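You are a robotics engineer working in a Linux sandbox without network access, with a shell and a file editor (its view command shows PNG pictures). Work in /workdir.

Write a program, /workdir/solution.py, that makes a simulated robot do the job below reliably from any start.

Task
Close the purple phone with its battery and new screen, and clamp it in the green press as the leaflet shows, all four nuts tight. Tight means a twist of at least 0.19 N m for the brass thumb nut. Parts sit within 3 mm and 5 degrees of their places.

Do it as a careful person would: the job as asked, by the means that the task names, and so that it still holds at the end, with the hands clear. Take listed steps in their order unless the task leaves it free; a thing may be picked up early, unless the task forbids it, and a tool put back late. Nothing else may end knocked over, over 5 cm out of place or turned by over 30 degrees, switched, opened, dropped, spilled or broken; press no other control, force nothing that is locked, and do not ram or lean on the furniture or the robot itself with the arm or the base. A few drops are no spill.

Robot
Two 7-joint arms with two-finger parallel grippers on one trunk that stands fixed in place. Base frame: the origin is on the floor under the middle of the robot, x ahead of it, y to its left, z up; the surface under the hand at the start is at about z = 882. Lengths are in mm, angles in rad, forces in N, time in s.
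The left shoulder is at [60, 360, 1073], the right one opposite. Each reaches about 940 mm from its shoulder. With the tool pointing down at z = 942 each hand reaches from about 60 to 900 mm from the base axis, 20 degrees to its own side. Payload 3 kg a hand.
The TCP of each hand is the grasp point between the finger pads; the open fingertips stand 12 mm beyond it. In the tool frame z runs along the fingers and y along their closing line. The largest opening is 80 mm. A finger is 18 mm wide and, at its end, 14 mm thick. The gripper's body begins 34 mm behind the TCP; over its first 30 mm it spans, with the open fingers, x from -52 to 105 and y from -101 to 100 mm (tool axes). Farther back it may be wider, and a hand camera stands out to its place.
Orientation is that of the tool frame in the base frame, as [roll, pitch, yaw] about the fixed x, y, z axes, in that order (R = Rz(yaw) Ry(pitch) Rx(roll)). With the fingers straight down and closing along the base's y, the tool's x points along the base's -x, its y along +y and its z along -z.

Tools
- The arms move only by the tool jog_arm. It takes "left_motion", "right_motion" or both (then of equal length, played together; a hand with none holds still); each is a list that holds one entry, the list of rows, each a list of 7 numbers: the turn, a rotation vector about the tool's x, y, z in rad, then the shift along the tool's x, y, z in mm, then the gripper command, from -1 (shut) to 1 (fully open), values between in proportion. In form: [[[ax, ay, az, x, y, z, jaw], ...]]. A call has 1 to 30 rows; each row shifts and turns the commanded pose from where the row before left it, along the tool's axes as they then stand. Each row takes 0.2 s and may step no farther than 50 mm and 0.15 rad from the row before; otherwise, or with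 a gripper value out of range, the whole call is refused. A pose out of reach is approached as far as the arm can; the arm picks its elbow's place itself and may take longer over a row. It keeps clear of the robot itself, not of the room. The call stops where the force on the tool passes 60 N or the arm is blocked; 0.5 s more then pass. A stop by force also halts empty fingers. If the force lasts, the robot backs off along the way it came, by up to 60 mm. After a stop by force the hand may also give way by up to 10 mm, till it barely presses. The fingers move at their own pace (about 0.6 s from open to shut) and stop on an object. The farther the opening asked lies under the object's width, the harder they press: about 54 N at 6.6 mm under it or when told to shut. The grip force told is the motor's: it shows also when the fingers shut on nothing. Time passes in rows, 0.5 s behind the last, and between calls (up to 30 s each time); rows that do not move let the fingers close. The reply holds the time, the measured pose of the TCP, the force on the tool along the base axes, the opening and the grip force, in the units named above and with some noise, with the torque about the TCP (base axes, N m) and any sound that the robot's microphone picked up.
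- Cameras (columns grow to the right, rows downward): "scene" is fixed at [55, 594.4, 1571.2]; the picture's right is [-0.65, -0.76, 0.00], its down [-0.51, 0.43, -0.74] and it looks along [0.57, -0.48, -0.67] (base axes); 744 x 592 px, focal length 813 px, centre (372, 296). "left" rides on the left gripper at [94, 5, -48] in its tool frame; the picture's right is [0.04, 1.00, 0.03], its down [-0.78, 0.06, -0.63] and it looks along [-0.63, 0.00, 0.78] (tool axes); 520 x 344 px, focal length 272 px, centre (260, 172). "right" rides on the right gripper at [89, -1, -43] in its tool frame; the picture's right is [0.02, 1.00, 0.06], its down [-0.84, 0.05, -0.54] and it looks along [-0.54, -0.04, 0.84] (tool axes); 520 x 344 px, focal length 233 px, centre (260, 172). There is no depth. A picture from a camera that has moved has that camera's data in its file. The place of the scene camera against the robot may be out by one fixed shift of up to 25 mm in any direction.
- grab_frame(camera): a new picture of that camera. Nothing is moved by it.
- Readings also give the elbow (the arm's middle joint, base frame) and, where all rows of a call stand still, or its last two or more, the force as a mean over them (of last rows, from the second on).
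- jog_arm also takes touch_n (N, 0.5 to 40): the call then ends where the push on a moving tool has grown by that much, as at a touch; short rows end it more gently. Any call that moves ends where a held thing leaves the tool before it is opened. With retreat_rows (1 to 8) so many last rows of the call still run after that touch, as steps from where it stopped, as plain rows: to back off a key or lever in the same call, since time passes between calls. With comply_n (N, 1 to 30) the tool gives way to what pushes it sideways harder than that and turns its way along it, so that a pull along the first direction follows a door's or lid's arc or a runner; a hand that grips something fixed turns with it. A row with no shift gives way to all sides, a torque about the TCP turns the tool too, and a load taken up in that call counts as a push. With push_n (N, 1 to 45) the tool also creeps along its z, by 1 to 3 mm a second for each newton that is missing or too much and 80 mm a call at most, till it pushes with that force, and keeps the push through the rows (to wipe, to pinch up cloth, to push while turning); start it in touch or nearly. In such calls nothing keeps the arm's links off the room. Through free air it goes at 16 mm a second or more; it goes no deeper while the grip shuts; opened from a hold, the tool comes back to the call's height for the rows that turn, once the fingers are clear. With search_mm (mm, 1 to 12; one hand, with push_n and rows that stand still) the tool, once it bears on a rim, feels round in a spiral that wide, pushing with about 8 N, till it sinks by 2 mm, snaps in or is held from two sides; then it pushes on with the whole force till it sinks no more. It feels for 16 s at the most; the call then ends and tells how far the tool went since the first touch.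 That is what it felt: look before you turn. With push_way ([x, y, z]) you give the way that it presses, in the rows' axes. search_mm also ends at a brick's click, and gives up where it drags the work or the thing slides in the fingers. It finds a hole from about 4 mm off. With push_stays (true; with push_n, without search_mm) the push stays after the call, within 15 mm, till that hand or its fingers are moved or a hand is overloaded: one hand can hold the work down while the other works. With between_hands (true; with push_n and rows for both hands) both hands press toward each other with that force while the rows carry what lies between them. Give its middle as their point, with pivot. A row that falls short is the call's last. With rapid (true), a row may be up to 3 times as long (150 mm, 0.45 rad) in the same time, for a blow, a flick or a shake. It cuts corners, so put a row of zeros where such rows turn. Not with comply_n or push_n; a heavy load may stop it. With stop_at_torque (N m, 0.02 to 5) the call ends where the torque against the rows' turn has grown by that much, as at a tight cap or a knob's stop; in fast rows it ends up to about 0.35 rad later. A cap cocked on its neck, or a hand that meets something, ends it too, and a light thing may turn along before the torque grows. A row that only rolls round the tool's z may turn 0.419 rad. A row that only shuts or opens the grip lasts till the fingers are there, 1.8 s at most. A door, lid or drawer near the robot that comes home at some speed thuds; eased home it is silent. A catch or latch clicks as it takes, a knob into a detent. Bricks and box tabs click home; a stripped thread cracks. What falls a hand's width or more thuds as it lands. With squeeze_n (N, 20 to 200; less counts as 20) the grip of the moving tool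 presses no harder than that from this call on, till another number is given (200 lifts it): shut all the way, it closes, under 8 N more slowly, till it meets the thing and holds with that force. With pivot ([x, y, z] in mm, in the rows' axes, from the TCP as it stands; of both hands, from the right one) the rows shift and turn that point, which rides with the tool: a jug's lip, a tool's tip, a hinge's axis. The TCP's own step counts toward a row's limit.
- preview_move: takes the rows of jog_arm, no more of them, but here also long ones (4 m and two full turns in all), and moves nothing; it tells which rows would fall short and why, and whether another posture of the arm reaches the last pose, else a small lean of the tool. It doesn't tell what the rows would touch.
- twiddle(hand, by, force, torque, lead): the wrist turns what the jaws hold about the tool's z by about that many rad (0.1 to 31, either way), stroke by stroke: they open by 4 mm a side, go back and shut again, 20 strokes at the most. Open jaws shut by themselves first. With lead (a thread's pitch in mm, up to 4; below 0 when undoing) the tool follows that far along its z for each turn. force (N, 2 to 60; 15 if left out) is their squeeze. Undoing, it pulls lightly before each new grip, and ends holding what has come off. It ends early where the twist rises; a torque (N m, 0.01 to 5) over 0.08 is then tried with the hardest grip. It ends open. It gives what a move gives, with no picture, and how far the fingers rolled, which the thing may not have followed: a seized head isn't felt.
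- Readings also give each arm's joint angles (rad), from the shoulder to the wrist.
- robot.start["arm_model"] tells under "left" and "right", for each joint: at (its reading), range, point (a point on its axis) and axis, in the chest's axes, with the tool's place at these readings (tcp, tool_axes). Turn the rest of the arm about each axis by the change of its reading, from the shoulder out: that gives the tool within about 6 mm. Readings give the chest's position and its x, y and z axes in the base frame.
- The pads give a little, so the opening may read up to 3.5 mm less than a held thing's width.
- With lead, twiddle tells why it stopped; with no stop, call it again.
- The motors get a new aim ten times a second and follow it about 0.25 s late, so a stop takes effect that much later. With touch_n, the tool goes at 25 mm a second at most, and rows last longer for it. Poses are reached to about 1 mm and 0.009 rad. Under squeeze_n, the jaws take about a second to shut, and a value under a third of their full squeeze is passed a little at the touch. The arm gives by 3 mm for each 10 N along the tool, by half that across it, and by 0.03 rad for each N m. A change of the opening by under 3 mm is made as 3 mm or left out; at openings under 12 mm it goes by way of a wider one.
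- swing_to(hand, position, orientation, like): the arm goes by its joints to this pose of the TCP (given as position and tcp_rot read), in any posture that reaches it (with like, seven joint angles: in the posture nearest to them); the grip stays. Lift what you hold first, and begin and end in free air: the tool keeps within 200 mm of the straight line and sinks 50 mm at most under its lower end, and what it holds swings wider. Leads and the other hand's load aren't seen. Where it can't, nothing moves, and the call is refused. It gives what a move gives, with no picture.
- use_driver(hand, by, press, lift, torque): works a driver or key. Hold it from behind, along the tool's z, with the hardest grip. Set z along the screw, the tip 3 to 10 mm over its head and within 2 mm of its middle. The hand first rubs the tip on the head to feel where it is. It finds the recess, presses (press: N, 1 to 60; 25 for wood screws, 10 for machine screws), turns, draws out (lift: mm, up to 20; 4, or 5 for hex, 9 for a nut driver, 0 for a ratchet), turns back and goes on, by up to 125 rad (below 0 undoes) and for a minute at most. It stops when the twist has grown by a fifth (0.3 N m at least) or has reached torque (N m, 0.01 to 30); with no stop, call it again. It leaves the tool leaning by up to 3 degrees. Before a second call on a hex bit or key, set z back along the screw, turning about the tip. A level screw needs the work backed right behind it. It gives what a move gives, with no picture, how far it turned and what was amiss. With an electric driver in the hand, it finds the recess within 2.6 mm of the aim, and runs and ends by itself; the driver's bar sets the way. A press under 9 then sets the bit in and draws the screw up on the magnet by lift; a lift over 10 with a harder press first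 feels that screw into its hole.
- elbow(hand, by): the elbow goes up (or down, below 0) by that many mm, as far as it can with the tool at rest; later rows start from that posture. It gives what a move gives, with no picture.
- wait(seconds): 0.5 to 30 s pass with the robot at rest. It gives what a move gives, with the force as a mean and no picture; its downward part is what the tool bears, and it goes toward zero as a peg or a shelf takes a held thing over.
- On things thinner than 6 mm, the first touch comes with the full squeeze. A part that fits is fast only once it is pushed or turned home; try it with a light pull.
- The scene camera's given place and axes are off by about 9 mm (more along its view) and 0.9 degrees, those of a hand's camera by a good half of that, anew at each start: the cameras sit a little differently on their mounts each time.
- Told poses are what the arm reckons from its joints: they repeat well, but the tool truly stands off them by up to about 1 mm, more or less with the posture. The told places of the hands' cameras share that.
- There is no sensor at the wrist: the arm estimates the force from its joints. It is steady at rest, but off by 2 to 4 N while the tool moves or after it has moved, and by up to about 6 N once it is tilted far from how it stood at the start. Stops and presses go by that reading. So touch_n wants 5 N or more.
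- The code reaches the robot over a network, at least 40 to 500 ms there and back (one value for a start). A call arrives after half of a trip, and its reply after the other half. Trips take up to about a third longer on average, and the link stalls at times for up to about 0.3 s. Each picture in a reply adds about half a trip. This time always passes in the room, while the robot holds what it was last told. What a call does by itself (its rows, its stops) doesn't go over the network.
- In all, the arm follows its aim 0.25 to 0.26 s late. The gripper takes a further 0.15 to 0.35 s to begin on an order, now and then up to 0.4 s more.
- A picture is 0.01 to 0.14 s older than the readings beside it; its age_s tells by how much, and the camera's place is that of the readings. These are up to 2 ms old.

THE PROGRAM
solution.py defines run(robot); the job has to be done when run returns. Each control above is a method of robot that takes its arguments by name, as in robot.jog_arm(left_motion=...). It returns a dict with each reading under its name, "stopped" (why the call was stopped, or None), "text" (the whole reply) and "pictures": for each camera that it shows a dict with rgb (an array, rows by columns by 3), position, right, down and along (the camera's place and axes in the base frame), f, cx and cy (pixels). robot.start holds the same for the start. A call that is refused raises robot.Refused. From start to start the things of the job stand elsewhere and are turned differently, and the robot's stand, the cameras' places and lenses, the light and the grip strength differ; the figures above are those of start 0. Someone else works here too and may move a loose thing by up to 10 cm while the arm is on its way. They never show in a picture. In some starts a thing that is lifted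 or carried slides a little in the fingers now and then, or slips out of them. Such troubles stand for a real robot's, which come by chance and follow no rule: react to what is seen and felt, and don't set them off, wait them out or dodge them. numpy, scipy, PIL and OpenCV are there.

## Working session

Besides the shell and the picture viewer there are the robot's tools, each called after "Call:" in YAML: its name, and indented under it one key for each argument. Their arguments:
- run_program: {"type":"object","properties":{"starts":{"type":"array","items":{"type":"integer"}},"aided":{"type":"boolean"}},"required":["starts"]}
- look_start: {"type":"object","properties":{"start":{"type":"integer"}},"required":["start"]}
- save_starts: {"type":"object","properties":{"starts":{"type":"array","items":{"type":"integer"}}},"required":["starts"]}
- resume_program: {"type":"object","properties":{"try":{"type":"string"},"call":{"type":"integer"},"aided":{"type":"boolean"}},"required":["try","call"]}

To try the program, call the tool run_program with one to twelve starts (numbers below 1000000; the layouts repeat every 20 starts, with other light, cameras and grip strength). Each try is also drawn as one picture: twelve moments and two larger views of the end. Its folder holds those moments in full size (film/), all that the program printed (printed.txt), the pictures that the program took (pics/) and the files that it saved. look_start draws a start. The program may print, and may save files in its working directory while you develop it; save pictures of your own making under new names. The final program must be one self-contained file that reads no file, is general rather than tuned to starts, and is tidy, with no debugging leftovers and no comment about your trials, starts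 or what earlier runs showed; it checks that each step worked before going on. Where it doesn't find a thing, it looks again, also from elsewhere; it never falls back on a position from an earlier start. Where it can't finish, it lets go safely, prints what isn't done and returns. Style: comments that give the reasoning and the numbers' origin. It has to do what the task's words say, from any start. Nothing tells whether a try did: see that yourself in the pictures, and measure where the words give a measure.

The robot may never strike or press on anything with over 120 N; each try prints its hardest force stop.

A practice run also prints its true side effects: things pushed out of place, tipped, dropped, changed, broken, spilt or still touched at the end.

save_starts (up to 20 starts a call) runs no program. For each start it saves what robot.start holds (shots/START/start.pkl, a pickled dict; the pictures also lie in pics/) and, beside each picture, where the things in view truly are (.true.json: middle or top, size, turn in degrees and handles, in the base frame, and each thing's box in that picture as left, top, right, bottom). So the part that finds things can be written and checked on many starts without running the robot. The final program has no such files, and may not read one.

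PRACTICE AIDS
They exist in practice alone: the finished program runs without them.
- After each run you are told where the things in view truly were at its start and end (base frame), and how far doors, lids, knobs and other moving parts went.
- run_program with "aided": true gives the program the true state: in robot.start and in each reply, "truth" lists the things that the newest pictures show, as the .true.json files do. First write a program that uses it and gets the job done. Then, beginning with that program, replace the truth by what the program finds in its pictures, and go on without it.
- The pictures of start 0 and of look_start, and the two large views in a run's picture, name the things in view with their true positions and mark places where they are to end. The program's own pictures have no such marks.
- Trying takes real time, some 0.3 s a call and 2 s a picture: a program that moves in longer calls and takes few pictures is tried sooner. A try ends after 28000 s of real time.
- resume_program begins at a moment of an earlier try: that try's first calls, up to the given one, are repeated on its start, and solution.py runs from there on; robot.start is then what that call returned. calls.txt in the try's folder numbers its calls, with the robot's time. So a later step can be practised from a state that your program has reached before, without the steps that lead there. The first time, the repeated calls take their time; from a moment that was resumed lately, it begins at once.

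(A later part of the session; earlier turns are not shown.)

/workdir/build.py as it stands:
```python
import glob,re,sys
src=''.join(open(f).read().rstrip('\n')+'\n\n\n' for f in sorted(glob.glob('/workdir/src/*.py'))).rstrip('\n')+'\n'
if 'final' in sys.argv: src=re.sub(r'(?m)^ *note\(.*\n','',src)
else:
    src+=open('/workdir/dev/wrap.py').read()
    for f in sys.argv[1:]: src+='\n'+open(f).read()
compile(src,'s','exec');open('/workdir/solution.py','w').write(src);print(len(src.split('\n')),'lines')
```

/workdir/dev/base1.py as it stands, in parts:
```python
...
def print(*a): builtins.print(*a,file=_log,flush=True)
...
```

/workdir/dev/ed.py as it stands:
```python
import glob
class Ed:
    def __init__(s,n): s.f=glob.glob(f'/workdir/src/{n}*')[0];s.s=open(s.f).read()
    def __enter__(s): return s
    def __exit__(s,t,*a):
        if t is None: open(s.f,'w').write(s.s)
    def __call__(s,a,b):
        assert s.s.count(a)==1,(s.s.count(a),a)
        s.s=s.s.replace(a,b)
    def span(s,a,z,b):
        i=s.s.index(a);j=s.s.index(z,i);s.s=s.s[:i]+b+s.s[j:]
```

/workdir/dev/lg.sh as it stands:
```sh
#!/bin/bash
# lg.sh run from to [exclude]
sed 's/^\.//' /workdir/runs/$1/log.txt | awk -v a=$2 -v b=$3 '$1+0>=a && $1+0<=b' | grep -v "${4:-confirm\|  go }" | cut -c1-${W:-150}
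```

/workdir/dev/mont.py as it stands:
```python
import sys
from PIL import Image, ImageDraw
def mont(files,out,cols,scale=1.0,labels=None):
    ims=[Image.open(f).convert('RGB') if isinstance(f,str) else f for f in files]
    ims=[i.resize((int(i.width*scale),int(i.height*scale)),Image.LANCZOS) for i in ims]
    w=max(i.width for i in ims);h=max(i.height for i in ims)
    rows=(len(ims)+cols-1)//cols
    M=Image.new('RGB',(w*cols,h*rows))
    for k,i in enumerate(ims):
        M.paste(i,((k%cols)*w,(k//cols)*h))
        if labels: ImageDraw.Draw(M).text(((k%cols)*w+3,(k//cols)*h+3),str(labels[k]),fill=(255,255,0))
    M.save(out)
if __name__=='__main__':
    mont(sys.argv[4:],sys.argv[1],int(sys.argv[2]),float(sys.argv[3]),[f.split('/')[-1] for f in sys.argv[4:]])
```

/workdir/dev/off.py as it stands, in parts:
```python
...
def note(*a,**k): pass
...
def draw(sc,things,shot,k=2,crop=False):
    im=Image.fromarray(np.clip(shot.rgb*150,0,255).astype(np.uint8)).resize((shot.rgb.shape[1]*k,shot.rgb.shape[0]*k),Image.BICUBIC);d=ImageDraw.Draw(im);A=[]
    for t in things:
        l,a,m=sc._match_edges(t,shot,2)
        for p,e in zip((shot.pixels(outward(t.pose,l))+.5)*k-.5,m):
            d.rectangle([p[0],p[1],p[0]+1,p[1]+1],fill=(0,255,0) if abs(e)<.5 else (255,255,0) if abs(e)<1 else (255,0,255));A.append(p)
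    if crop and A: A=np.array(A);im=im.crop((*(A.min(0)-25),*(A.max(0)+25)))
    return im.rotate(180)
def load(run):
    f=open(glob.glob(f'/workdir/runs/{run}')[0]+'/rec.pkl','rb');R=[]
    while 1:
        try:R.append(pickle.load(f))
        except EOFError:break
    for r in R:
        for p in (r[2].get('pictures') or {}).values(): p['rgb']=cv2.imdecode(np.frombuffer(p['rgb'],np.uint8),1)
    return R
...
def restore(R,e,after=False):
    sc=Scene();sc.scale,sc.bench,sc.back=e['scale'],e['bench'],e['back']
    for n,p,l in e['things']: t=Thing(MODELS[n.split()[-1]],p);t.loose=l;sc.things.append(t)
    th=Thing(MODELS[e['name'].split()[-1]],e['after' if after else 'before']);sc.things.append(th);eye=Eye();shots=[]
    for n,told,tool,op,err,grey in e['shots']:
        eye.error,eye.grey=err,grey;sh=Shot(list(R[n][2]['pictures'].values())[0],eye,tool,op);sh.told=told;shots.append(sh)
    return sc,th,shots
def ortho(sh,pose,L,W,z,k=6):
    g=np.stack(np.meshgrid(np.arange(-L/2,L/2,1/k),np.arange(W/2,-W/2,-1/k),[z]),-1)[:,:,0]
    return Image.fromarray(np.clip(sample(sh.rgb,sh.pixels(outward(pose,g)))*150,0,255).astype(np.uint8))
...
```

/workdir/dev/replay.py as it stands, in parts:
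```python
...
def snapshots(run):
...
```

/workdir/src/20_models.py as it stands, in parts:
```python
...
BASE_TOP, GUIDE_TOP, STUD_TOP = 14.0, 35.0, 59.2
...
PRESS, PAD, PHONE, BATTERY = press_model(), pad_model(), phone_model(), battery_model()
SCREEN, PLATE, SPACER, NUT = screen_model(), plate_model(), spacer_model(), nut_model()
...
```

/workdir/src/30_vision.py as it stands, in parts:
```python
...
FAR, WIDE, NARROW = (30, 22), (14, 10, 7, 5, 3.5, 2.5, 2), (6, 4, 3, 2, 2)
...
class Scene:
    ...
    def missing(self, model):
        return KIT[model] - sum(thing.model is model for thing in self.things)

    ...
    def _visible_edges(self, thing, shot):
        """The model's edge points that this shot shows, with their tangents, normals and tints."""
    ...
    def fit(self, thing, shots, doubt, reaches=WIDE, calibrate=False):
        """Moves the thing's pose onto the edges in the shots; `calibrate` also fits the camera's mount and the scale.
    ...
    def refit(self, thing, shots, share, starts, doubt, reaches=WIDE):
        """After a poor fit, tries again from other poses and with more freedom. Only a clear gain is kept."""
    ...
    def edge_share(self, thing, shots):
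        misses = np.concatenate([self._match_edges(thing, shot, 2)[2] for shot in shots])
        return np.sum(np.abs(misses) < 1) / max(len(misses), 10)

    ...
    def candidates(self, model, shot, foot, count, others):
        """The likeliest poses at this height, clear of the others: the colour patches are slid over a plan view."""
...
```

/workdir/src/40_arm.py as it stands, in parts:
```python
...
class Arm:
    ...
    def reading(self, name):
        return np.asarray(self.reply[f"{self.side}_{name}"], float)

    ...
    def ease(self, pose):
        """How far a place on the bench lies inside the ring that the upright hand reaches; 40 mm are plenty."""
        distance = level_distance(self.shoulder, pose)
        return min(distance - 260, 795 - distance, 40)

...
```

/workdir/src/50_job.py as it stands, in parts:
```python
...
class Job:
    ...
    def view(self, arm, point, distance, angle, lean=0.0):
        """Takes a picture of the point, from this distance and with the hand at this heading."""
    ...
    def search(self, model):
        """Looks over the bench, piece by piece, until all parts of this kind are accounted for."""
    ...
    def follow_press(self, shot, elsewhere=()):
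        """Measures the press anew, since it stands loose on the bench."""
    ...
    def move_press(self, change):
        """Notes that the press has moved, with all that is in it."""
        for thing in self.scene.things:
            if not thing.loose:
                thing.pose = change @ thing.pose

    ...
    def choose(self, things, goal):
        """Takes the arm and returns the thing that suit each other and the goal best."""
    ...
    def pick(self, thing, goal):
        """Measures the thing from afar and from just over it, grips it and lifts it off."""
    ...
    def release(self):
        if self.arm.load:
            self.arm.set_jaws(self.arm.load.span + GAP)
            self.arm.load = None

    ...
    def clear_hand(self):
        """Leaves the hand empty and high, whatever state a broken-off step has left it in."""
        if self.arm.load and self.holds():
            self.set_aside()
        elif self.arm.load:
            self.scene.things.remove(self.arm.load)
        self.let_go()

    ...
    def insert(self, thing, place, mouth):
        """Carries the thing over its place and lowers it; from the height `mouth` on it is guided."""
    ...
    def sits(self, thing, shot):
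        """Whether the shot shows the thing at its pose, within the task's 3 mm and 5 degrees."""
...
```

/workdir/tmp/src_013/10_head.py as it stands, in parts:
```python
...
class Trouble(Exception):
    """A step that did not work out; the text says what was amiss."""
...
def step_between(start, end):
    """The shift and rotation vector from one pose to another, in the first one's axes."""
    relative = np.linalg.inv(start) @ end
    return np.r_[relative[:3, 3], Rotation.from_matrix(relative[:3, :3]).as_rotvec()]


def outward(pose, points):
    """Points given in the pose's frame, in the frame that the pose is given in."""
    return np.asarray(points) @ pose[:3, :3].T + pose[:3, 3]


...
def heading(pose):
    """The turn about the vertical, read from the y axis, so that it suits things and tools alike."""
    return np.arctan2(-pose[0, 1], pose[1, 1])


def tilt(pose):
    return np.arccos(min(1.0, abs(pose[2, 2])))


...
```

View /workdir/tmp/a.png

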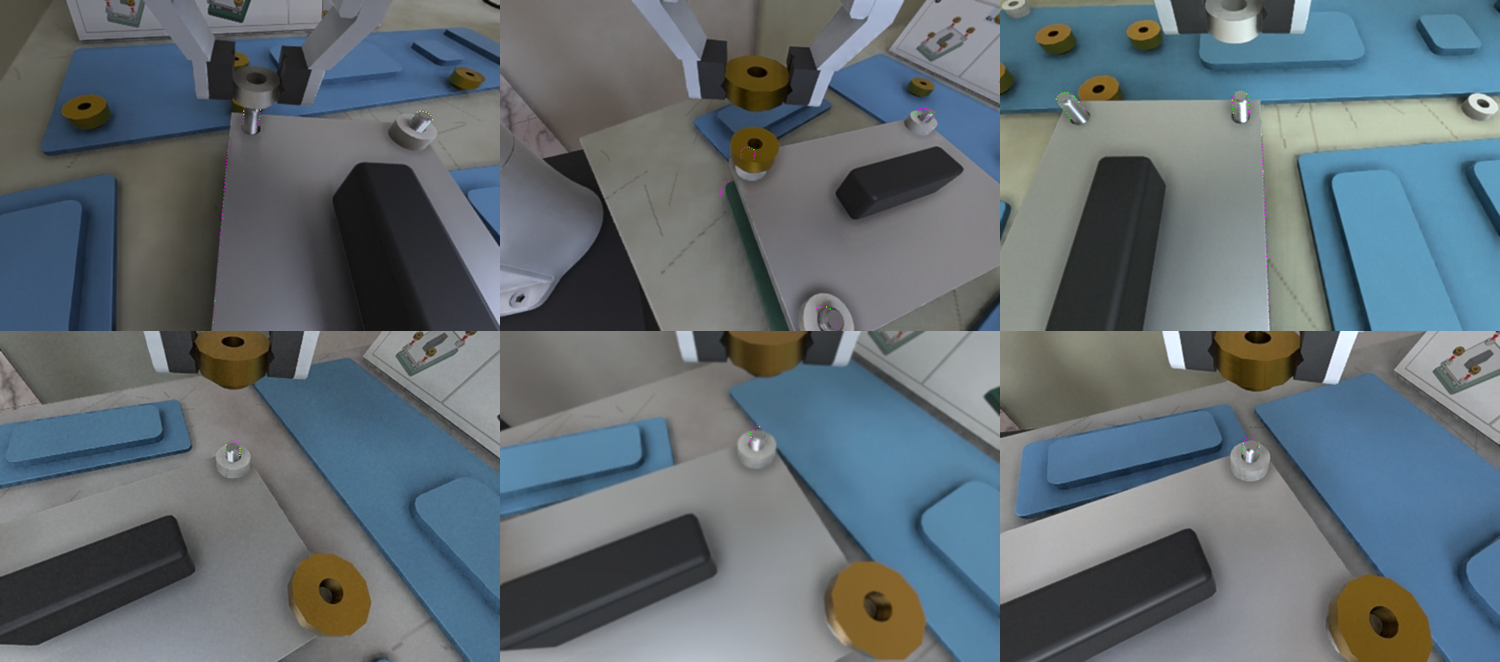

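```bash
cd /workdir && python - <<'E'
import sys; sys.path.insert(0,'dev')
from ed import Ed
with Ed(30) as r:
    r('''    def colour_match(''','''    def belies(self, thing, shot):
        """Whether the shot ought to show much of the thing's edges, and does not."""
        return len(self._visible_edges(thing, shot)[0]) > 100 and self.edge_share(thing, [shot]) < 0.25

    def colour_match(''')
with Ed(50) as r:
    r.span('    def follow_press(','    def move_press(','''    def follow_press(self, shot, in_full=False):
        """Measures the press anew, as it stands loose. Only a shot that shows it in full can follow it far."""
        scene, press, before = self.scene, self.press, self.press.pose
        share = scene.fit(press, [shot], np.array([0.3, 0.3, 0.05, 0.0002, 0.0002, 0.003]), NARROW[1 - in_full:])
        if in_full:
            share = scene.refit(press, [shot], share, [before] + scene.candidates(PRESS, shot, scene.bench, 2, []),
                                np.array([8, 8, 0.05, 0.0002, 0.0002, 0.08]))
        note("  press", in_full, share, step_between(before, press.pose) * [1, 1, 1, 1e3, 1e3, 1e3], press.pose, truth=press)
        lost = scene.belies(press, shot)
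        change, press.pose = press.pose @ np.linalg.inv(before), before
        if lost:
            raise Trouble("the press is not where it was")
        self.move_press(change)

    def look_at_press(self, angle=0.0):
        shot = self.view(self.arm, outward(self.press.pose, [-10, 0, BASE_TOP]), 190, heading(self.press.pose) + angle)
        self.follow_press(shot, in_full=True)
        return shot

''')
    r('''            share = scene.refit(press, [shot], share, [before] + scene.candidates(PRESS, shot, scene.bench, 2, []),
                                np.array''','''            scene.refit(press, [shot], share, [before] + scene.candidates(PRESS, shot, scene.bench, 2, []),
                        np.array''')
    r.span('    def sits(','    # ---- the nuts','''    def sits(self, thing, shot):
        """Whether the shot shows the thing at its pose, within the task's 3 mm and 5 degrees."""
        goal, flat = thing.pose, thing.model.symmetry > 0
        share = self.scene.fit(thing, [shot], np.repeat([3, 0.02 if flat else 1e-6], 3))
        match = self.scene.colour_match(thing, shot)[0]
        miss = np.abs(step_between(goal, thing.pose))
        note("  inspect", share, self.scene.colour_match(thing, shot), step_between(goal, thing.pose) * [1, 1, 1, 1e3, 1e3, 1e3], truth=thing)
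        thing.pose = goal
        # One picture tells height and tilt less well, and a spacer is no whiter than the plate under it.
        return share > 0.55 and (match > 0.4 or not flat) and np.all(miss < [3, 3, 5, 0.12, 0.12, 0.087])

    def take_stock(self, thing, place):
        """Looks at the press after a try. Tells whether the thing is in its place, be it put or fallen there."""
        scene, shot = self.scene, self.look_at_press()
        if thing.loose:
            return False
        if thing in scene.things:
            if not thing.model.symmetry:  # a spacer that went down its stud, or a nut that held when pulled
                return True
            scene.things.remove(thing)
        thing.pose = self.press.pose @ place
        if thing.model is not NUT and (self.sits(thing, shot) or self.sits(thing, self.look_at_press(-0.6))):
            scene.things.append(thing)
        return thing in scene.things

    def add(self, model, place, mouth):
        """Brings one part of this kind to its place in the press."""
        scene, thing, trouble = self.scene, None, "it does not sit right"
        for _ in range(8):
            try:
                self.clear_hand()
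                if thing and self.take_stock(thing, place):
                    return thing
                note("ADD", model.name)
                if scene.missing(model):
                    self.search(model)
                goal, loose = self.press.pose @ place, scene.loose(model)
                thing = self.choose([thing] if thing in loose else loose, goal)
                self.pick(thing, goal)
                # If it is held askew, or the place is the other arm's, the next try begins by setting it aside.
                if tilt(thing.grasp) < 0.1 and self.arm.ease(goal) >= 0:
                    self.insert(thing, place, mouth)
                    self.release()
            except Trouble as latest:
                note("TROUBLE", latest)
                trouble = latest
        raise Trouble(f"a {model.name} could not be put in: {trouble}")

''')
    r('self.take_stock(None, None)','self.look_at_press()')
    r('''        return -5.5 < self.arm.width - self.arm.load.span < 2.5''','''        return -5.5 < self.arm.width - self.arm.load.span < 2.5 and self.arm.reading("finger_force") > 3''')
E
python build.py; python - <<'E'
import sys; sys.path.insert(0,'/workdir/dev')
from off import *
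for run in ('013_start105','013_start116','013_start104'):
    R=load(run)
    for e in snapshots(run):
        if e['who']=='measure_held' and e['name']=='pad': r=R[e['n']][2]; print(max(r['left_finger_force'],r['right_finger_force']),end=' ')
E
```

```text
1449 lines
Traceback (most recent call last):
  File "<stdin>", line 6, in <module>
KeyError: 'left_finger_force'
```

Call:
run_program:
  starts: [109,118,102]
  aided: true

```text
start 109: the program ran to its end; ended at 957 s after 523 calls; force stops 0; side effects: none; picture: runs/014_start109/film.png
truly, at the start (base frame, mm): green screen press middle [456.0, 121.0, 911.0], turned -14.0 degrees; red press pad middle [437.0, -104.0, 896.0], turned -16.0 degrees; open purple phone middle [493.0, 227.0, 898.0], turned -10.0 degrees; pouch battery middle [595.0, -171.0, 895.0], turned -2.0 degrees; replacement screen middle [459.0, -24.0, 895.0], turned -16.0 degrees; red press pad middle [574.0, -263.0, 896.0], turned -14.0 degrees; pressure plate middle [642.0, -43.0, 909.0], turned -107.0 degrees; nylon spacer middle [715.0, 176.0, 890.0], turned -30.0 degrees; nylon spacer middle [613.0, 109.0, 890.0], turned 37.0 degrees; nylon spacer middle [687.0, 61.0, 890.0], turned 21.0 degrees; nylon spacer middle [659.0, 188.0, 890.0], turned -75.0 degrees; brass thumb nut middle [686.0, 141.0, 893.0], turned -56.0 degrees; brass thumb nut middle [641.0, 88.0, 893.0], turned 161.0 degrees; brass thumb nut middle [606.0, 207.0, 892.0], turned -50.0 degrees; brass thumb nut middle [620.0, 149.0, 893.0], turned 20.0 degrees; phone mat middle [493.0, 227.0, 888.0], turned -100.0 degrees
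truly, at the end (base frame, mm): green screen press middle [455.0, 121.0, 911.0], turned -13.0 degrees; red press pad middle [455.0, 121.0, 898.0], turned -13.0 degrees; pressure plate middle [455.0, 121.0, 933.0], turned 167.0 degrees; nylon spacer middle [532.0, 144.0, 928.0], turned -35.0 degrees; nylon spacer middle [397.0, 177.0, 928.0], turned 84.0 degrees; nylon spacer middle [512.0, 64.0, 928.0], turned 15.0 degrees; nylon spacer middle [377.0, 97.0, 928.0], turned -80.0 degrees; brass thumb nut middle [532.0, 145.0, 939.0], turned 33.0 degrees; brass thumb nut middle [513.0, 64.0, 939.0], turned -147.0 degrees; brass thumb nut middle [397.0, 177.0, 939.0], turned 6.0 degrees; brass thumb nut middle [378.0, 96.0, 939.0], turned 71.0 degrees; bath lid middle [473.0, -467.0, 996.0], turned to -0.0 degrees (shut 0.0, open 105.0); bath run key middle [366.0, -505.0, 933.0], slid to -0.0 (shut 0.0, open 2.0); ultrasonic cleaning bath middle [448.0, -461.0, 937.0], turned -104.0 degrees; corroded circuit board middle [328.0, -294.0, 883.0], turned 38.0 degrees; corroded circuit board middle [309.0, -213.0, 883.0], turned 102.0 degrees
truly, parts that move: bath lid turns from 0 (shut) to 105 (open) degrees: -0 at the start, -0 to -0 on the way, -0 at the end; bath run key slides from 0 (shut) to 2 (open) mm: -0 at the start, -0 to -0 on the way, -0 at the end
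The phone is closed and clamped, all four nuts are tight.

start 118: the program ran to its end; ended at 389 s after 242 calls; force stops 0; side effects: none; picture: runs/014_start118/film.png
truly, at the start (base frame, mm): green screen press middle [360.0, 277.0, 912.0], turned 13.0 degrees; red press pad middle [378.0, 70.0, 898.0], turned 13.0 degrees; open purple phone middle [336.0, 386.0, 900.0], turned 16.0 degrees; pouch battery middle [592.0, 65.0, 897.0], turned 160.0 degrees; replacement screen middle [358.0, 155.0, 897.0], turned 13.0 degrees; red press pad middle [614.0, -25.0, 898.0], turned 12.0 degrees; pressure plate middle [534.0, 229.0, 911.0], turned -69.0 degrees; nylon spacer middle [548.0, 435.0, 893.0], turned 93.0 degrees; nylon spacer middle [589.0, 394.0, 893.0], turned -109.0 degrees; nylon spacer middle [455.0, 391.0, 893.0], turned 93.0 degrees; nylon spacer middle [504.0, 445.0, 893.0], turned 9.0 degrees; brass thumb nut middle [526.0, 359.0, 896.0], turned -159.0 degrees; brass thumb nut middle [598.0, 334.0, 896.0], turned 73.0 degrees; brass thumb nut middle [477.0, 421.0, 896.0], turned 152.0 degrees; brass thumb nut middle [473.0, 321.0, 896.0], turned 157.0 degrees; phone mat middle [336.0, 386.0, 890.0], turned -74.0 degrees
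truly, at the end (base frame, mm): green screen press middle [360.0, 277.0, 912.0], turned 13.0 degrees; pressure plate middle [360.0, 277.0, 934.0], turned 13.0 degrees; nylon spacer middle [548.0, 435.0, 893.0], turned 93.0 degrees; nylon spacer middle [589.0, 394.0, 893.0], turned -109.0 degrees; nylon spacer middle [378.0, 70.0, 899.0], turned 95.0 degrees; nylon spacer middle [504.0, 445.0, 893.0], turned 9.0 degrees; brass thumb nut middle [526.0, 359.0, 896.0], turned -159.0 degrees; brass thumb nut middle [598.0, 334.0, 896.0], turned 73.0 degrees; brass thumb nut middle [477.0, 421.0, 896.0], turned 152.0 degrees; brass thumb nut middle [473.0, 321.0, 896.0], turned 157.0 degrees; bath run key middle [546.0, -324.0, 936.0], slid to -0.0 (shut 0.0, open 2.0); bath lid middle [626.0, -243.0, 999.0], turned to -0.0 degrees (shut 0.0, open 105.0); ultrasonic cleaning bath middle [601.0, -249.0, 940.0], turned -77.0 degrees; corroded circuit board middle [384.0, -150.0, 886.0], turned 96.0 degrees; steel drying tray middle [515.0, -575.0, 892.0], turned 103.0 degrees; phone mat middle [336.0, 386.0, 890.0], turned -74.0 degrees
truly, parts that move: bath lid turns from 0 (shut) to 105 (open) degrees: -0 at the start, -0 to -0 on the way, -0 at the end; bath run key slides from 0 (shut) to 2 (open) mm: -0 at the start, -0 to -0 on the way, -0 at the end
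Not done, the phone is not clamped: a spacer could not be put in: the right arm did not get where it was sent (it fell short).

start 102: the program ran to its end; ended at 1320 s after 665 calls; force stops 0; side effects: none; picture: runs/014_start102/film.png
truly, at the start (base frame, mm): green screen press middle [579.0, 152.0, 899.0], turned -6.0 degrees; red press pad middle [580.0, -43.0, 884.0], turned -5.0 degrees; open purple phone middle [529.0, 281.0, 886.0], turned 3.0 degrees; pouch battery middle [772.0, -89.0, 884.0], turned -171.0 degrees; replacement screen middle [587.0, 44.0, 883.0], turned -5.0 degrees; red press pad middle [771.0, -175.0, 885.0], turned 1.0 degrees; pressure plate middle [763.0, 24.0, 899.0], turned 104.0 degrees; nylon spacer middle [801.0, 273.0, 879.0], turned 77.0 degrees; nylon spacer middle [798.0, 226.0, 879.0], turned 3.0 degrees; nylon spacer middle [816.0, 150.0, 879.0], turned -66.0 degrees; nylon spacer middle [729.0, 240.0, 879.0], turned 102.0 degrees; brass thumb nut middle [760.0, 214.0, 882.0], turned 41.0 degrees; brass thumb nut middle [754.0, 169.0, 882.0], turned -27.0 degrees; brass thumb nut middle [726.0, 284.0, 882.0], turned -155.0 degrees; brass thumb nut middle [714.0, 145.0, 882.0], turned -35.0 degrees; phone mat middle [529.0, 281.0, 876.0], turned -87.0 degrees
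truly, at the end (base frame, mm): green screen press middle [581.0, 153.0, 899.0], turned -6.0 degrees; pressure plate middle [581.0, 153.0, 922.0], turned 174.0 degrees; nylon spacer middle [646.0, 104.0, 918.0], turned -3.0 degrees; nylon spacer middle [655.0, 187.0, 917.0], turned -73.0 degrees; brass thumb nut middle [507.0, 119.0, 928.0], turned 148.0 degrees; brass thumb nut middle [647.0, 105.0, 928.0], turned 168.0 degrees; brass thumb nut middle [655.0, 188.0, 928.0], turned -86.0 degrees; brass thumb nut middle [515.0, 202.0, 928.0], turned 99.0 degrees; corroded circuit board middle [538.0, -254.0, 871.0], turned 103.0 degrees; bath run key middle [630.0, -459.0, 922.0], slid to -0.0 (shut 0.0, open 2.0); bath lid middle [726.0, -396.0, 985.0], turned to -0.0 degrees (shut 0.0, open 105.0); corroded circuit board middle [520.0, -166.0, 871.0], turned 92.0 degrees; phone mat middle [529.0, 281.0, 876.0], turned -87.0 degrees; ultrasonic cleaning bath middle [700.0, -396.0, 925.0], turned -90.0 degrees
truly, parts that move: bath run key slides from 0 (shut) to 2 (open) mm: -0 at the start, -0 to -0 on the way, -0 at the end; bath lid turns from 0 (shut) to 105 (open) degrees: -0 at the start, -0 to -0 on the way, -0 at the end
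The phone is closed and clamped, all four nuts are tight.
```

```bash
cd /workdir && cat > dev/sm.sh <<'E'
#!/bin/bash
# summary of a batch
for d in /workdir/runs/$1*; do echo "== $(basename $d): $(cat $d/printed.txt | cut -c1-150)"; grep "TROUBLE\|SOUND\|CRASH\|aside\|  gone\|fallen\|refit\|^[0-9].*STOP" $d/log.txt | cut -c1-${W:-140} | head -${N:-10}
awk '$3=="down" && $4>3.5 {printf "%s down %s; ",$1,$4} $3=="pull" && $4>0.4 {printf "%s pull %s; ",$1,$4} $3=="NUT"{n=$4} $3=="twist"{printf "%s:%s@%s ",n,$4,$5} END{print ""}' $d/log.txt; done
E
bash dev/sm.sh 014; W=170 bash dev/lg.sh 014_start118 150 182 confirm
```

```text
== 014_start102: The phone is closed and clamped, all four nuts are tight.
46 69   STOP stopped in row 12 (right hand): the held thing left the tool; the commanded pose is now the measured one
49 72   refit pad 0.75 <579.1 153.2 915.5 h174.1 t0.2>
50 75   STOP stopped in row 12 (right hand): the held thing left the tool; the commanded pose is now the measured one
54 79   STOP stopped in row 9 (right hand): the held thing left the tool; the commanded pose is now the measured one
55 80   STOP stopped in row 2 (right hand): the held thing left the tool; the commanded pose is now the measured one
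55 80 TROUBLE the right arm did not get where it was sent (stopped in row 2 (right hand): the held thing left the tool; the commanded pose i
57 90   STOP stopped in row 11 (right hand): the held thing left the tool; the commanded pose is now the measured one
57 90   aside <580.8 -42.5 887.4 h175.9 t0.2> 2.61 TRUE 580 -43 879 h176 t2
115 183 TROUBLE the screen is not where it was
124 192 TROUBLE the screen is not where it was
46 down 4.38; 50 down 11.58; 54 down 11.20; 242 down 15.13; 0:0.21@6.25 1:0.36@6.18 3:0.24@6.14 0:0.53@6.26 1:0.32@6.22 2:0.35@6.34 3:0.56@6.15 1:0.32@6.29 1:0.38@6.30 
== 014_start109: The phone is closed and clamped, all four nuts are tight.
199 293 TROUBLE the nut is not where it was
210 306 TROUBLE the nut is not where it was
219 316   refit nut 1.00 <609.5 207.8 884.0 h-10.3 t29.6>
226 331   aside <441.4 -105.4 907.8 h-13.8 t29.6> 1.46 TRUE 620 149 886 h20 t0
0:0.26@5.06 1:0.26@4.99 2:0.42@5.15 3:0.08@4.92 0:0.48@5.07 1:0.35@5.01 3:0.21@4.95 3:0.40@5.05 0:0.68@5.11 1:0.40@5.02 2:0.74@5.16 
== 014_start118: Not done, the phone is not clamped: a spacer could not be put in: the right arm did not get where it was sent (it fell short).
140 217   aside <378.3 69.7 909.2 h12.9 t0.0> 0.52 TRUE 504 445 889 h9 t0
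153 238 TROUBLE the right arm did not get where it was sent (it fell short)
155 244   aside <378.1 69.7 909.0 h12.9 t0.0> -0.43 TRUE 377 68 896 h96 t0
167 262 TROUBLE the right arm did not get where it was sent (it fell short)
169 268   aside <377.6 69.6 908.9 h12.9 t0.1> -0.41 TRUE 377 70 896 h95 t0
181 286 TROUBLE the right arm did not get where it was sent (it fell short)
183 292   aside <378.7 70.6 909.8 h12.9 t0.0> -0.25 TRUE 378 70 896 h95 t0
195 308 TROUBLE the right arm did not get where it was sent (it fell short)
197 314   aside <378.3 70.1 908.7 h12.9 t0.1> 0.32 TRUE 378 69 896 h95 t1
209 331 TROUBLE the right arm did not get where it was sent (it fell short)

150 232   short -0.15 [-0.2 -0.2 0.1 2.6 0.6 -1.3] [0.4 0.4 0.8]
151 234   gripped 17.30 18.54 40.50
152 235   go right <378.1 68.7 918.6 h12.9 t0.0> [0.0 -0.2 -0.1] [2.6 0.6 -1.3]
153 238   go right <286.5 301.2 990.1 h12.9 t0.1> [-1.5 -8.8 0.6] [2.2 1.7 -1.7]
153 238 TROUBLE the right arm did not get where it was sent (it fell short)
154 240   go right <378.1 69.7 929.0 h12.9 t0.0> [-0.1 -0.9 0.0] [-2.5 -3.0 3.3]
155 244   STOP stopped in row 13 (right hand): the force on the tool changed by as much as was asked; the commanded pose now lies on the row's line, as far along as 
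155 244   aside <378.1 69.7 909.0 h12.9 t0.0> -0.43 TRUE 377 68 896 h96 t0
157 247   go right <378.2 69.5 989.2 h12.9 t0.0> [0.3 -0.6 0.0] [-2.6 -1.0 3.3]
158 249   go right <349.5 275.2 1020.9 h12.9 t0.0> [-0.2 0.8 0.7] [-0.5 -0.3 -1.7]
159 249   press True 0.84 [0.1 -0.2 -0.0 0.0 0.0 -0.1] <360.4 277.6 885.2 h12.9 t0.2> TRUE 360 277 884 h13 t0
159 249 ADD spacer
160 252   go right <372.1 68.6 1026.2 h12.9 t0.0> [0.9 -0.3 -1.1] [-0.5 -0.3 -0.9]
161 252   grasp <378.1 68.9 908.3 h12.9 t0.0> clear 0.28 room 249.03 merit 5.28
162 254   go right <378.1 68.9 946.3 h12.9 t0.0> [-0.0 -0.1 0.1] [3.6 -2.3 0.3]
163 254   lies <377.8 68.8 895.8 h12.9 t0.0> TRUE 377 68 896 h96 t0
164 257   short -0.27 [0.3 -0.2 0.3 3.6 -2.4 0.3] [-0.6 0.9 1.2]
165 258   gripped 17.30 18.54 40.70
166 260   go right <377.8 68.8 919.0 h12.9 t0.0> [-0.1 -0.3 0.6] [3.6 -2.4 0.3]
167 262   go right <286.1 301.0 990.0 h12.9 t0.2> [-2.5 -9.5 0.2] [-0.8 3.7 3.1]
167 262 TROUBLE the right arm did not get where it was sent (it fell short)
168 265   go right <377.6 69.6 928.9 h12.9 t0.1> [0.1 0.5 0.1] [-0.4 -3.0 0.1]
169 268   STOP stopped in row 13 (right hand): the force on the tool changed by as much as was asked; the commanded pose now lies on the row's line, as far along as 
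169 268   aside <377.6 69.6 908.9 h12.9 t0.1> -0.41 TRUE 377 70 896 h95 t0
171 272   go right <377.6 69.8 989.2 h12.9 t0.1> [0.5 -0.5 0.4] [-0.4 -2.0 2.1]
172 274   go right <349.6 275.1 1020.9 h12.9 t0.0> [0.6 0.3 -0.8] [0.6 -2.3 -3.9]
173 274   press True 0.80 [0.1 -0.0 0.0 -0.0 -0.0 0.4] <360.5 277.6 885.2 h12.9 t0.2> TRUE 360 277 884 h13 t0
173 274 ADD spacer
174 276   go right <372.1 68.6 1026.2 h12.9 t0.0> [0.0 -0.2 0.5] [-0.4 -2.3 -3.4]
175 276   grasp <377.3 69.9 908.1 h12.9 t0.0> clear 0.01 room 249.40 merit 5.01
176 278   go right <377.3 69.9 946.1 h12.9 t0.0> [0.3 -0.1 0.2] [-0.6 -0.4 2.1]
177 278   lies <377.2 69.9 896.0 h12.9 t0.0> TRUE 377 70 896 h95 t0
178 280   short 0.58 [-1.0 0.5 -0.6 0.6 -0.4 2.1] [0.0 0.7 0.7]
179 282   gripped 17.00 18.54 41.20
180 283   go right <377.2 69.9 919.1 h12.9 t0.0> [-1.0 0.4 -0.5] [0.6 -0.4 2.1]
181 286   go right <287.3 301.9 990.8 h12.9 t0.2> [-1.2 -10.3 0.1] [-1.0 1.8 0.6]
181 286 TROUBLE the right arm did not get where it was sent (it fell short)
182 288   go right <378.7 70.6 929.8 h12.9 t0.0> [-0.8 -0.5 -1.0] [-2.5 -1.9 0.6]
```

```bash
cd /workdir && W=150 bash dev/lg.sh 014_start102 34 75 "confirm\|  go \|press F\|found"; W=150 bash dev/lg.sh 014_start102 111 135 "  go \|press F\|confirm [nbp]\|confirm spacer"; W=150 bash dev/lg.sh 014_start109 197 222 "  go \|press F\|confirm [sbp]"
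```

```text
34 48   cal 0.90 [0.9 -4.6 5.3 9.2 -0.0 3.9] 97.87 <579.2 152.5 870.2 h-6.2 t0.1>
34 48   bias [0.0 -0.5 0.2 0.7 -2.7 -3.1]
34 48 back <838.9 12.2 0.0 h0.8 t0.0> 457.00 [-257.6 144.5 870.0]
34 48 survey missing {}
34 48 ADD pad
36 54   grasp <580.7 -42.5 893.9 h-4.5 t0.0> clear 12.04 room 225.80 merit 9.97
38 56   lies <580.7 -42.4 881.1 h175.5 t0.1> TRUE 580 -43 882 h-5 t0
39 59   short -0.29 [-0.2 -0.2 0.3 -1.0 -1.2 -0.8] [0.4 -0.2 0.9]
40 60   gripped 57.10 57.74 11.50
43 64   held 0.74 [-0.0 0.5 0.0 -0.7 1.5 -19.3] 57.10 12.10 TRUE 579 153 960 h-6 t2
45 66   held 0.72 [-0.4 0.1 -0.0 -0.6 6.5 -3.5] 57.10 12.00 TRUE 579 153 907 h-5 t2
45 66   off 0 [0.4 -0.1 -0.5 1.9 -10.0 4.0]
46 69   STOP stopped in row 12 (right hand): the held thing left the tool; the commanded pose is now the measured one
46 69   down 4.38 [0.1 -0.1 -4.4 -4.2 -0.0 8.0] [0.3 -1.0 0.1] 55.40
49 72   refit pad 0.75 <579.1 153.2 915.5 h174.1 t0.2>
49 72   held 0.75 [0.3 -0.5 6.1 2.3 3.4 10.5] 55.40 5.70 TRUE 579 153 910 h-5 t1
49 72   off 0 [0.2 -0.0 -6.2 -1.7 -3.3 -1.5]
50 75   STOP stopped in row 12 (right hand): the held thing left the tool; the commanded pose is now the measured one
50 75   down 11.58 [0.1 -0.0 -11.6 -1.7 -3.3 1.5] [-1.4 -1.0 -0.7] 55.40
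53 77   held 0.77 [-0.2 0.1 0.0 0.3 -8.0 5.6] 55.40 4.90 TRUE 579 153 904 h-5 t1
53 77   off 1.30 [0.0 -0.1 0.2 -1.4 4.7 -7.5]
54 79   STOP stopped in row 9 (right hand): the held thing left the tool; the commanded pose is now the measured one
54 79   down 11.20 [0.4 -0.2 -11.2 -2.4 -0.4 3.4] [2.5 -0.2 -0.3] 55.40
55 80   STOP stopped in row 2 (right hand): the held thing left the tool; the commanded pose is now the measured one
55 80 TROUBLE the right arm did not get where it was sent (stopped in row 2 (right hand): the held thing left the tool; the commanded pose is now the 
57 90   STOP stopped in row 11 (right hand): the held thing left the tool; the commanded pose is now the measured one
57 90   aside <580.8 -42.5 887.4 h175.9 t0.2> 2.61 TRUE 580 -43 879 h176 t2
61 98   press True 0.88 [-0.1 -0.1 -0.0 -0.0 0.0 -0.7] <579.2 153.1 870.0 h-6.0 t0.1> TRUE 579 152 870 h-6 t0
61 98 ADD pad
63 100   grasp <581.2 -42.9 893.6 h-4.1 t0.0> clear 9.24 room 225.41 merit 9.97
65 102   lies <581.1 -42.9 881.3 h-4.1 t0.1> TRUE 580 -43 882 h176 t0
66 105   short 0.12 [0.1 0.4 -0.1 -0.1 -0.9 -1.3] [0.1 1.2 -0.2]
67 107   gripped 57.40 57.74 12.40
70 110   held 0.77 [0.1 -0.3 0.0 0.2 2.7 -17.0] 57.40 11.80 TRUE 579 153 960 h174 t2
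72 112   held 0.74 [0.1 0.1 0.0 -0.2 -1.4 -4.4] 57.40 12.10 TRUE 579 153 908 h175 t2
72 112   off 0 [-0.1 -0.4 -0.2 -1.8 -1.1 5.7]
73 116   down -0.06 [-0.2 -0.3 0.1 2.3 -1.0 3.7] [-2.6 -1.3 4.8] 55.70
111 179   press True 0.95 [0.2 -0.3 -0.0 0.0 0.0 0.4] <579.3 152.8 869.9 h-6.0 t0.1> TRUE 579 152 870 h-6 t0
111 179   inspect 0.99 [0.97 1.00] [-0.3 -1.0 1.7 -38.1 4.0 -1.3] TRUE 589 150 893 h-7 t3
111 179 ADD screen
113 182   confirm screen 0.97 0.86 1.00 <587.2 44.7 881.0 h-4.6 t0.1>
113 182   grasp <587.2 44.7 892.3 h-4.6 t0.1> clear 5.30 room 218.01 merit 9.97
115 183   confirm screen 0.89 0.82 0.24 <587.0 44.7 881.7 h-4.6 t0.1>
115 183   confirm screen 0.08 0.70 0.94 <580.6 69.3 885.3 h-131.2 t0.0>
115 183   confirm screen 0.04 0.63 0.47 <642.5 48.2 883.7 h-158.8 t0.0>
115 183   confirm screen 0.19 0.38 0.76 <541.2 69.8 876.6 h-96.7 t0.0>
115 183 TROUBLE the screen is not where it was
118 186   press True 0.94 [0.1 0.2 -0.0 0.0 0.0 0.0] <579.4 153.0 869.9 h-6.0 t0.1> TRUE 579 152 870 h-6 t0
118 186 ADD screen
120 188   confirm screen 1.00 0.93 1.00 <587.3 44.2 880.4 h-4.5 t0.0>
120 188   found screen <587.3 44.2 880.4 h-4.5 t0.0> TRUE 587 44 882 h-5 t0
122 190   confirm screen 0.96 0.85 1.00 <587.3 44.5 881.1 h-4.6 t0.0>
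122 190   grasp <587.4 44.5 892.5 h-4.6 t0.0> clear 5.69 room 217.92 merit 9.98
124 192   confirm screen 0.97 0.82 0.24 <587.3 44.7 881.5 h-4.5 t0.1>
124 192   confirm screen 0.09 0.63 0.95 <590.9 66.6 881.9 h-133.7 t0.0>
124 192   confirm screen 0.05 0.65 0.45 <646.0 47.9 883.6 h-158.7 t0.0>
124 192   confirm screen 0.15 0.39 0.93 <538.6 71.2 880.4 h-96.8 t0.0>
124 192 TROUBLE the screen is not where it was
127 195   press True 0.95 [0.1 0.0 -0.0 -0.0 0.0 0.7] <579.4 153.0 869.9 h-6.0 t0.1> TRUE 579 152 870 h-6 t0
127 195 ADD screen
129 196   confirm screen 1.00 0.93 1.00 <587.5 43.9 880.0 h-4.5 t0.0>
129 196   found screen <587.5 43.9 880.0 h-4.5 t0.0> TRUE 587 44 882 h-5 t0
131 198   confirm screen 0.95 0.85 1.00 <587.2 44.5 880.8 h-4.6 t0.1>
131 198   grasp <587.2 44.5 892.1 h-4.6 t0.1> clear 5.77 room 217.87 merit 9.98
133 200   confirm screen 0.89 0.82 0.24 <587.0 44.9 881.3 h-4.6 t0.1>
133 200   confirm screen 0.11 0.65 0.96 <589.6 66.4 882.5 h-133.6 t0.0>
133 200   confirm screen 0.08 0.64 0.43 <645.2 52.7 883.7 h-153.7 t0.0>
133 200   confirm screen 0.15 0.35 0.89 <534.9 72.5 884.0 h-96.2 t0.0>
133 200 TROUBLE the screen is not where it was
197 291   confirm nut 0.77 1.00 1.00 <606.8 207.4 879.5 h-0.0 t0.0>
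197 291   confirm nut 0.95 0.99 1.00 <622.1 148.1 884.1 h0.0 t0.0>
197 291   confirm nut 1.00 0.97 1.00 <691.2 138.8 882.7 h0.0 t0.0>
197 291   grasp <606.8 207.4 895.4 h-20.0 t0.0> clear 5.25 room 120.19 merit 8.05
199 293   confirm nut 0.50 0.91 1.00 <605.1 207.5 884.5 h-0.0 t0.0>
199 293   confirm nut 0.48 0.92 1.00 <604.6 207.8 885.5 h-0.0 t0.0>
199 293   confirm nut 0.22 0.19 1.00 <584.3 226.1 892.4 h-0.0 t0.0>
199 293 TROUBLE the nut is not where it was
202 297   press True 0.88 [-0.0 0.1 -0.0 -0.0 -0.0 -0.8] <456.8 120.7 882.5 h-13.8 t0.3> TRUE 456 121 882 h-14 t0
202 297 ADD nut
204 299   confirm nut 0.45 0.88 1.00 <604.9 207.4 885.4 h-0.0 t0.0>
204 299   confirm nut 0.23 0.18 1.00 <580.7 199.7 885.2 h0.0 t0.0>
206 301   confirm nut 0.75 0.95 1.00 <605.6 207.2 884.4 h-0.0 t0.0>
206 301   found nut <605.6 207.2 884.4 h-0.0 t0.0> TRUE 606 207 875 h-50 t42
208 304   confirm nut 0.78 1.00 1.00 <606.9 207.4 879.7 h-0.0 t0.0>
208 304   confirm nut 0.94 0.99 1.00 <622.3 147.7 884.1 h0.0 t0.0>
208 304   confirm nut 0.98 0.97 1.00 <691.7 138.3 882.4 h0.0 t0.0>
208 304   grasp <606.9 207.4 895.6 h-20.0 t0.0> clear 5.30 room 120.21 merit 8.10
210 306   confirm nut 0.50 0.92 1.00 <604.8 207.4 884.5 h0.0 t0.0>
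210 306   confirm nut 0.50 0.93 1.00 <604.3 207.8 885.4 h-0.0 t0.0>
210 306   confirm nut 0.17 0.18 1.00 <585.6 224.1 888.6 h-0.0 t0.0>
210 306 TROUBLE the nut is not where it was
213 309   press True 0.87 [-0.1 -0.1 -0.0 0.0 -0.0 -0.9] <456.7 120.6 882.5 h-13.8 t0.3> TRUE 456 121 882 h-14 t0
213 309 ADD nut
215 311   confirm nut 0.48 0.85 1.00 <605.4 207.8 885.0 h-0.0 t0.0>
215 311   confirm nut 0.28 0.20 1.00 <583.7 193.5 886.5 h-0.0 t0.0>
217 314   confirm nut 0.75 0.95 1.00 <605.1 207.8 884.7 h-0.0 t0.0>
217 314   found nut <605.1 207.8 884.7 h-0.0 t0.0> TRUE 606 207 875 h-50 t42
219 316   refit nut 1.00 <609.5 207.8 884.0 h-10.3 t29.6>
219 316   confirm nut 1.00 1.00 1.00 <609.5 207.8 884.0 h-10.3 t29.6>
219 316   confirm nut 0.94 0.99 1.00 <622.4 147.6 883.9 h0.0 t0.0>
219 316   confirm nut 1.00 0.98 1.00 <691.4 138.4 882.6 h0.0 t0.0>
219 316   grasp <606.2 208.1 897.9 h-5.4 t0.0> clear 8.47 room 121.23 merit 6.39
221 318   confirm nut 0.91 1.00 1.00 <609.4 206.5 887.0 h-14.4 t38.6>
221 318   lies <609.6 206.7 886.4 h-13.6 t36.7> TRUE 606 207 875 h-50 t42
222 321   short 0.48 [0.0 -0.3 -0.5 -2.4 -0.0 -2.3] [-0.4 1.3 1.5]
```

```bash
cd /workdir && W=150 bash dev/lg.sh 014_start102 95 111 "confirm\|  go \|found"; rm -f tmp/a.png; cd dev; python - <<'E'
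from off import *
run='014_start102';R=load(run);last={}
for i,(n,k,r) in enumerate(R):
    for t in r.get('truth') or []:
        if i>100 and t['name'].split()[-1] in('battery','screen','phone'):
            v=(t['centre'],t['yaw'],t['tilt'],t['foot_top_z'])
            if last.get(t['name'])!=v and np.hypot(t['centre'][0]-580,t['centre'][1]-152)<20 and t['centre'][2]<905: print(i,t['name'],*v)
            last[t['name']]=v
W=Image.new('RGB',(1500,500))
for j,n in enumerate((106,111)):
    e=[e for e in snapshots(run) if e['name']=='battery' and e['n']==n][0]
    sc,th,shots=restore(R,e,True)
    im=draw(sc,[th],shots[0],k=4,crop=True) if j==0 else ortho(shots[0],sc.things[0].pose,125,83,26)
    im.thumbnail((750,500)); W.paste(im,(750*j,0))
W.save('../tmp/a.png')
E
```

```text
97 154   grasp <773.0 -87.8 893.9 h-80.6 t0.0> clear 15.04 room 2.59 merit 4.35
99 158   lies <772.6 -88.0 881.7 h-170.5 t0.0> TRUE 772 -89 882 h-171 t0
100 161   short 0.60 [-0.0 0.3 -0.6 1.1 -1.3 3.4] [2.7 1.9 0.0]
101 162   gripped 59.40 60.68 17.10
104 169   held 0.82 [-0.1 0.5 0.1 -1.2 5.8 2.3] 59.40 17.00 TRUE 589 151 962 h-7 t1
104 169   press False 0.94 [-0.0 0.0 -0.0 -0.0 -0.0 0.0] <579.1 153.3 869.9 h-6.1 t0.1> TRUE 579 152 870 h-6 t0
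106 171   held 0.97 [0.1 -0.2 0.0 -0.7 3.6 -0.2] 59.40 17.00 TRUE 589 151 902 h-7 t1
106 171   press False 0.91 [-0.0 -0.1 0.0 -0.0 0.0 0.2] <579.1 153.2 869.9 h-6.0 t0.1> TRUE 579 152 870 h-6 t0
106 171   off 0 [-0.2 0.3 0.3 -1.5 2.9 3.0]
107 173   down -0.38 [0.1 -0.1 0.4 -1.5 1.9 -3.0] [0.5 -1.0 2.4] 59.40
111 179   press True 0.95 [0.2 -0.3 -0.0 0.0 0.0 0.4] <579.3 152.8 869.9 h-6.0 t0.1> TRUE 579 152 870 h-6 t0
111 179   inspect 0.99 [0.97 1.00] [-0.3 -1.0 1.7 -38.1 4.0 -1.3] TRUE 589 150 893 h-7 t3
111 179 ADD screen
101 open purple phone [579.0, 153.0, 894.0] -6.0 0 [890.0, 898.0]
105 pouch battery [588.0, 151.0, 904.0] -7.0 1 [902.0, 906.0]
106 pouch battery [589.0, 151.0, 904.0] -7.0 1 [902.0, 906.0]
107 pouch battery [589.0, 150.0, 898.0] -6.0 1 [896.0, 900.0]
108 pouch battery [589.0, 151.0, 896.0] -7.0 3 [893.0, 899.0]
109 pouch battery [589.0, 150.0, 896.0] -7.0 3 [893.0, 899.0]
177 open purple phone [579.0, 153.0, 894.0] -6.0 0 [890.0, 897.0]
177 pouch battery [589.0, 151.0, 896.0] -7.0 4 [892.0, 899.0]
177 replacement screen [580.0, 153.0, 901.0] -6.0 1 [898.0, 904.0]
178 open purple phone [579.0, 153.0, 894.0] -6.0 0 [890.0, 898.0]
178 pouch battery [589.0, 151.0, 896.0] -7.0 3 [893.0, 899.0]
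178 replacement screen [579.0, 153.0, 900.0] -6.0 2 [898.0, 902.0]
193 open purple phone [579.0, 153.0, 894.0] -6.0 0 [890.0, 897.0]
193 pouch battery [589.0, 151.0, 896.0] -7.0 4 [892.0, 899.0]
193 replacement screen [580.0, 153.0, 900.0] -6.0 0 [899.0, 902.0]
194 open purple phone [579.0, 153.0, 894.0] -6.0 0 [890.0, 898.0]
194 pouch battery [589.0, 151.0, 896.0] -7.0 3 [893.0, 899.0]
194 replacement screen [580.0, 153.0, 900.0] -6.0 2 [898.0, 902.0]
210 replacement screen [579.0, 153.0, 900.0] -6.0 1 [898.0, 902.0]
211 open purple phone [579.0, 153.0, 894.0] -6.0 0 [890.0, 897.0]
211 pouch battery [589.0, 151.0, 896.0] -7.0 4 [892.0, 899.0]
211 replacement screen [579.0, 153.0, 900.0] -6.0 2 [897.0, 902.0]
262 pouch battery [589.0, 152.0, 894.0] -6.0 0 [892.0, 896.0]
262 replacement screen [579.0, 153.0, 899.0] -6.0 0 [897.0, 900.0]
279 open purple phone [579.0, 153.0, 894.0] -6.0 0 [890.0, 898.0]
279 pouch battery [589.0, 152.0, 895.0] -6.0 0 [893.0, 897.0]
280 open purple phone [579.0, 153.0, 894.0] -6.0 0 [890.0, 897.0]
280 pouch battery [589.0, 152.0, 894.0] -6.0 0 [892.0, 896.0]
314 open purple phone [579.0, 152.0, 894.0] -6.0 0 [890.0, 897.0]
333 pouch battery [589.0, 151.0, 894.0] -6.0 0 [892.0, 896.0]
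352 replacement screen [579.0, 152.0, 899.0] -6.0 0 [897.0, 900.0]
364 replacement screen [579.0, 153.0, 899.0] -6.0 0 [897.0, 900.0]
400 pouch battery [589.0, 152.0, 894.0] -6.0 0 [892.0, 896.0]
404 open purple phone [580.0, 152.0, 894.0] -5.0 0 [890.0, 897.0]
404 pouch battery [590.0, 151.0, 894.0] -6.0 0 [892.0, 896.0]
404 replacement screen [580.0, 152.0, 899.0] -6.0 0 [897.0, 900.0]
428 pouch battery [590.0, 152.0, 894.0] -6.0 0 [892.0, 896.0]
444 open purple phone [580.0, 152.0, 894.0] -6.0 0 [890.0, 897.0]
448 open purple phone [580.0, 153.0, 894.0] -6.0 0 [890.0, 897.0]
448 pouch battery [591.0, 152.0, 894.0] -6.0 0 [892.0, 896.0]
448 replacement screen [581.0, 153.0, 899.0] -6.0 0 [897.0, 900.0]
451 open purple phone [580.0, 153.0, 894.0] -6.0 0 [890.0, 898.0]
451 pouch battery [591.0, 152.0, 894.0] -6.0 0 [893.0, 896.0]
452 open purple phone [581.0, 153.0, 894.0] -6.0 0 [890.0, 898.0]
458 open purple phone [580.0, 153.0, 894.0] -6.0 0 [890.0, 898.0]
460 open purple phone [581.0, 153.0, 894.0] -6.0 0 [890.0, 898.0]
555 pouch battery [591.0, 152.0, 895.0] -6.0 0 [893.0, 897.0]
644 open purple phone [581.0, 154.0, 894.0] -6.0 0 [890.0, 898.0]
644 pouch battery [591.0, 153.0, 895.0] -6.0 0 [893.0, 897.0]
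644 replacement screen [581.0, 154.0, 899.0] -6.0 0 [897.0, 900.0]
653 pouch battery [591.0, 153.0, 894.0] -6.0 0 [893.0, 896.0]
```

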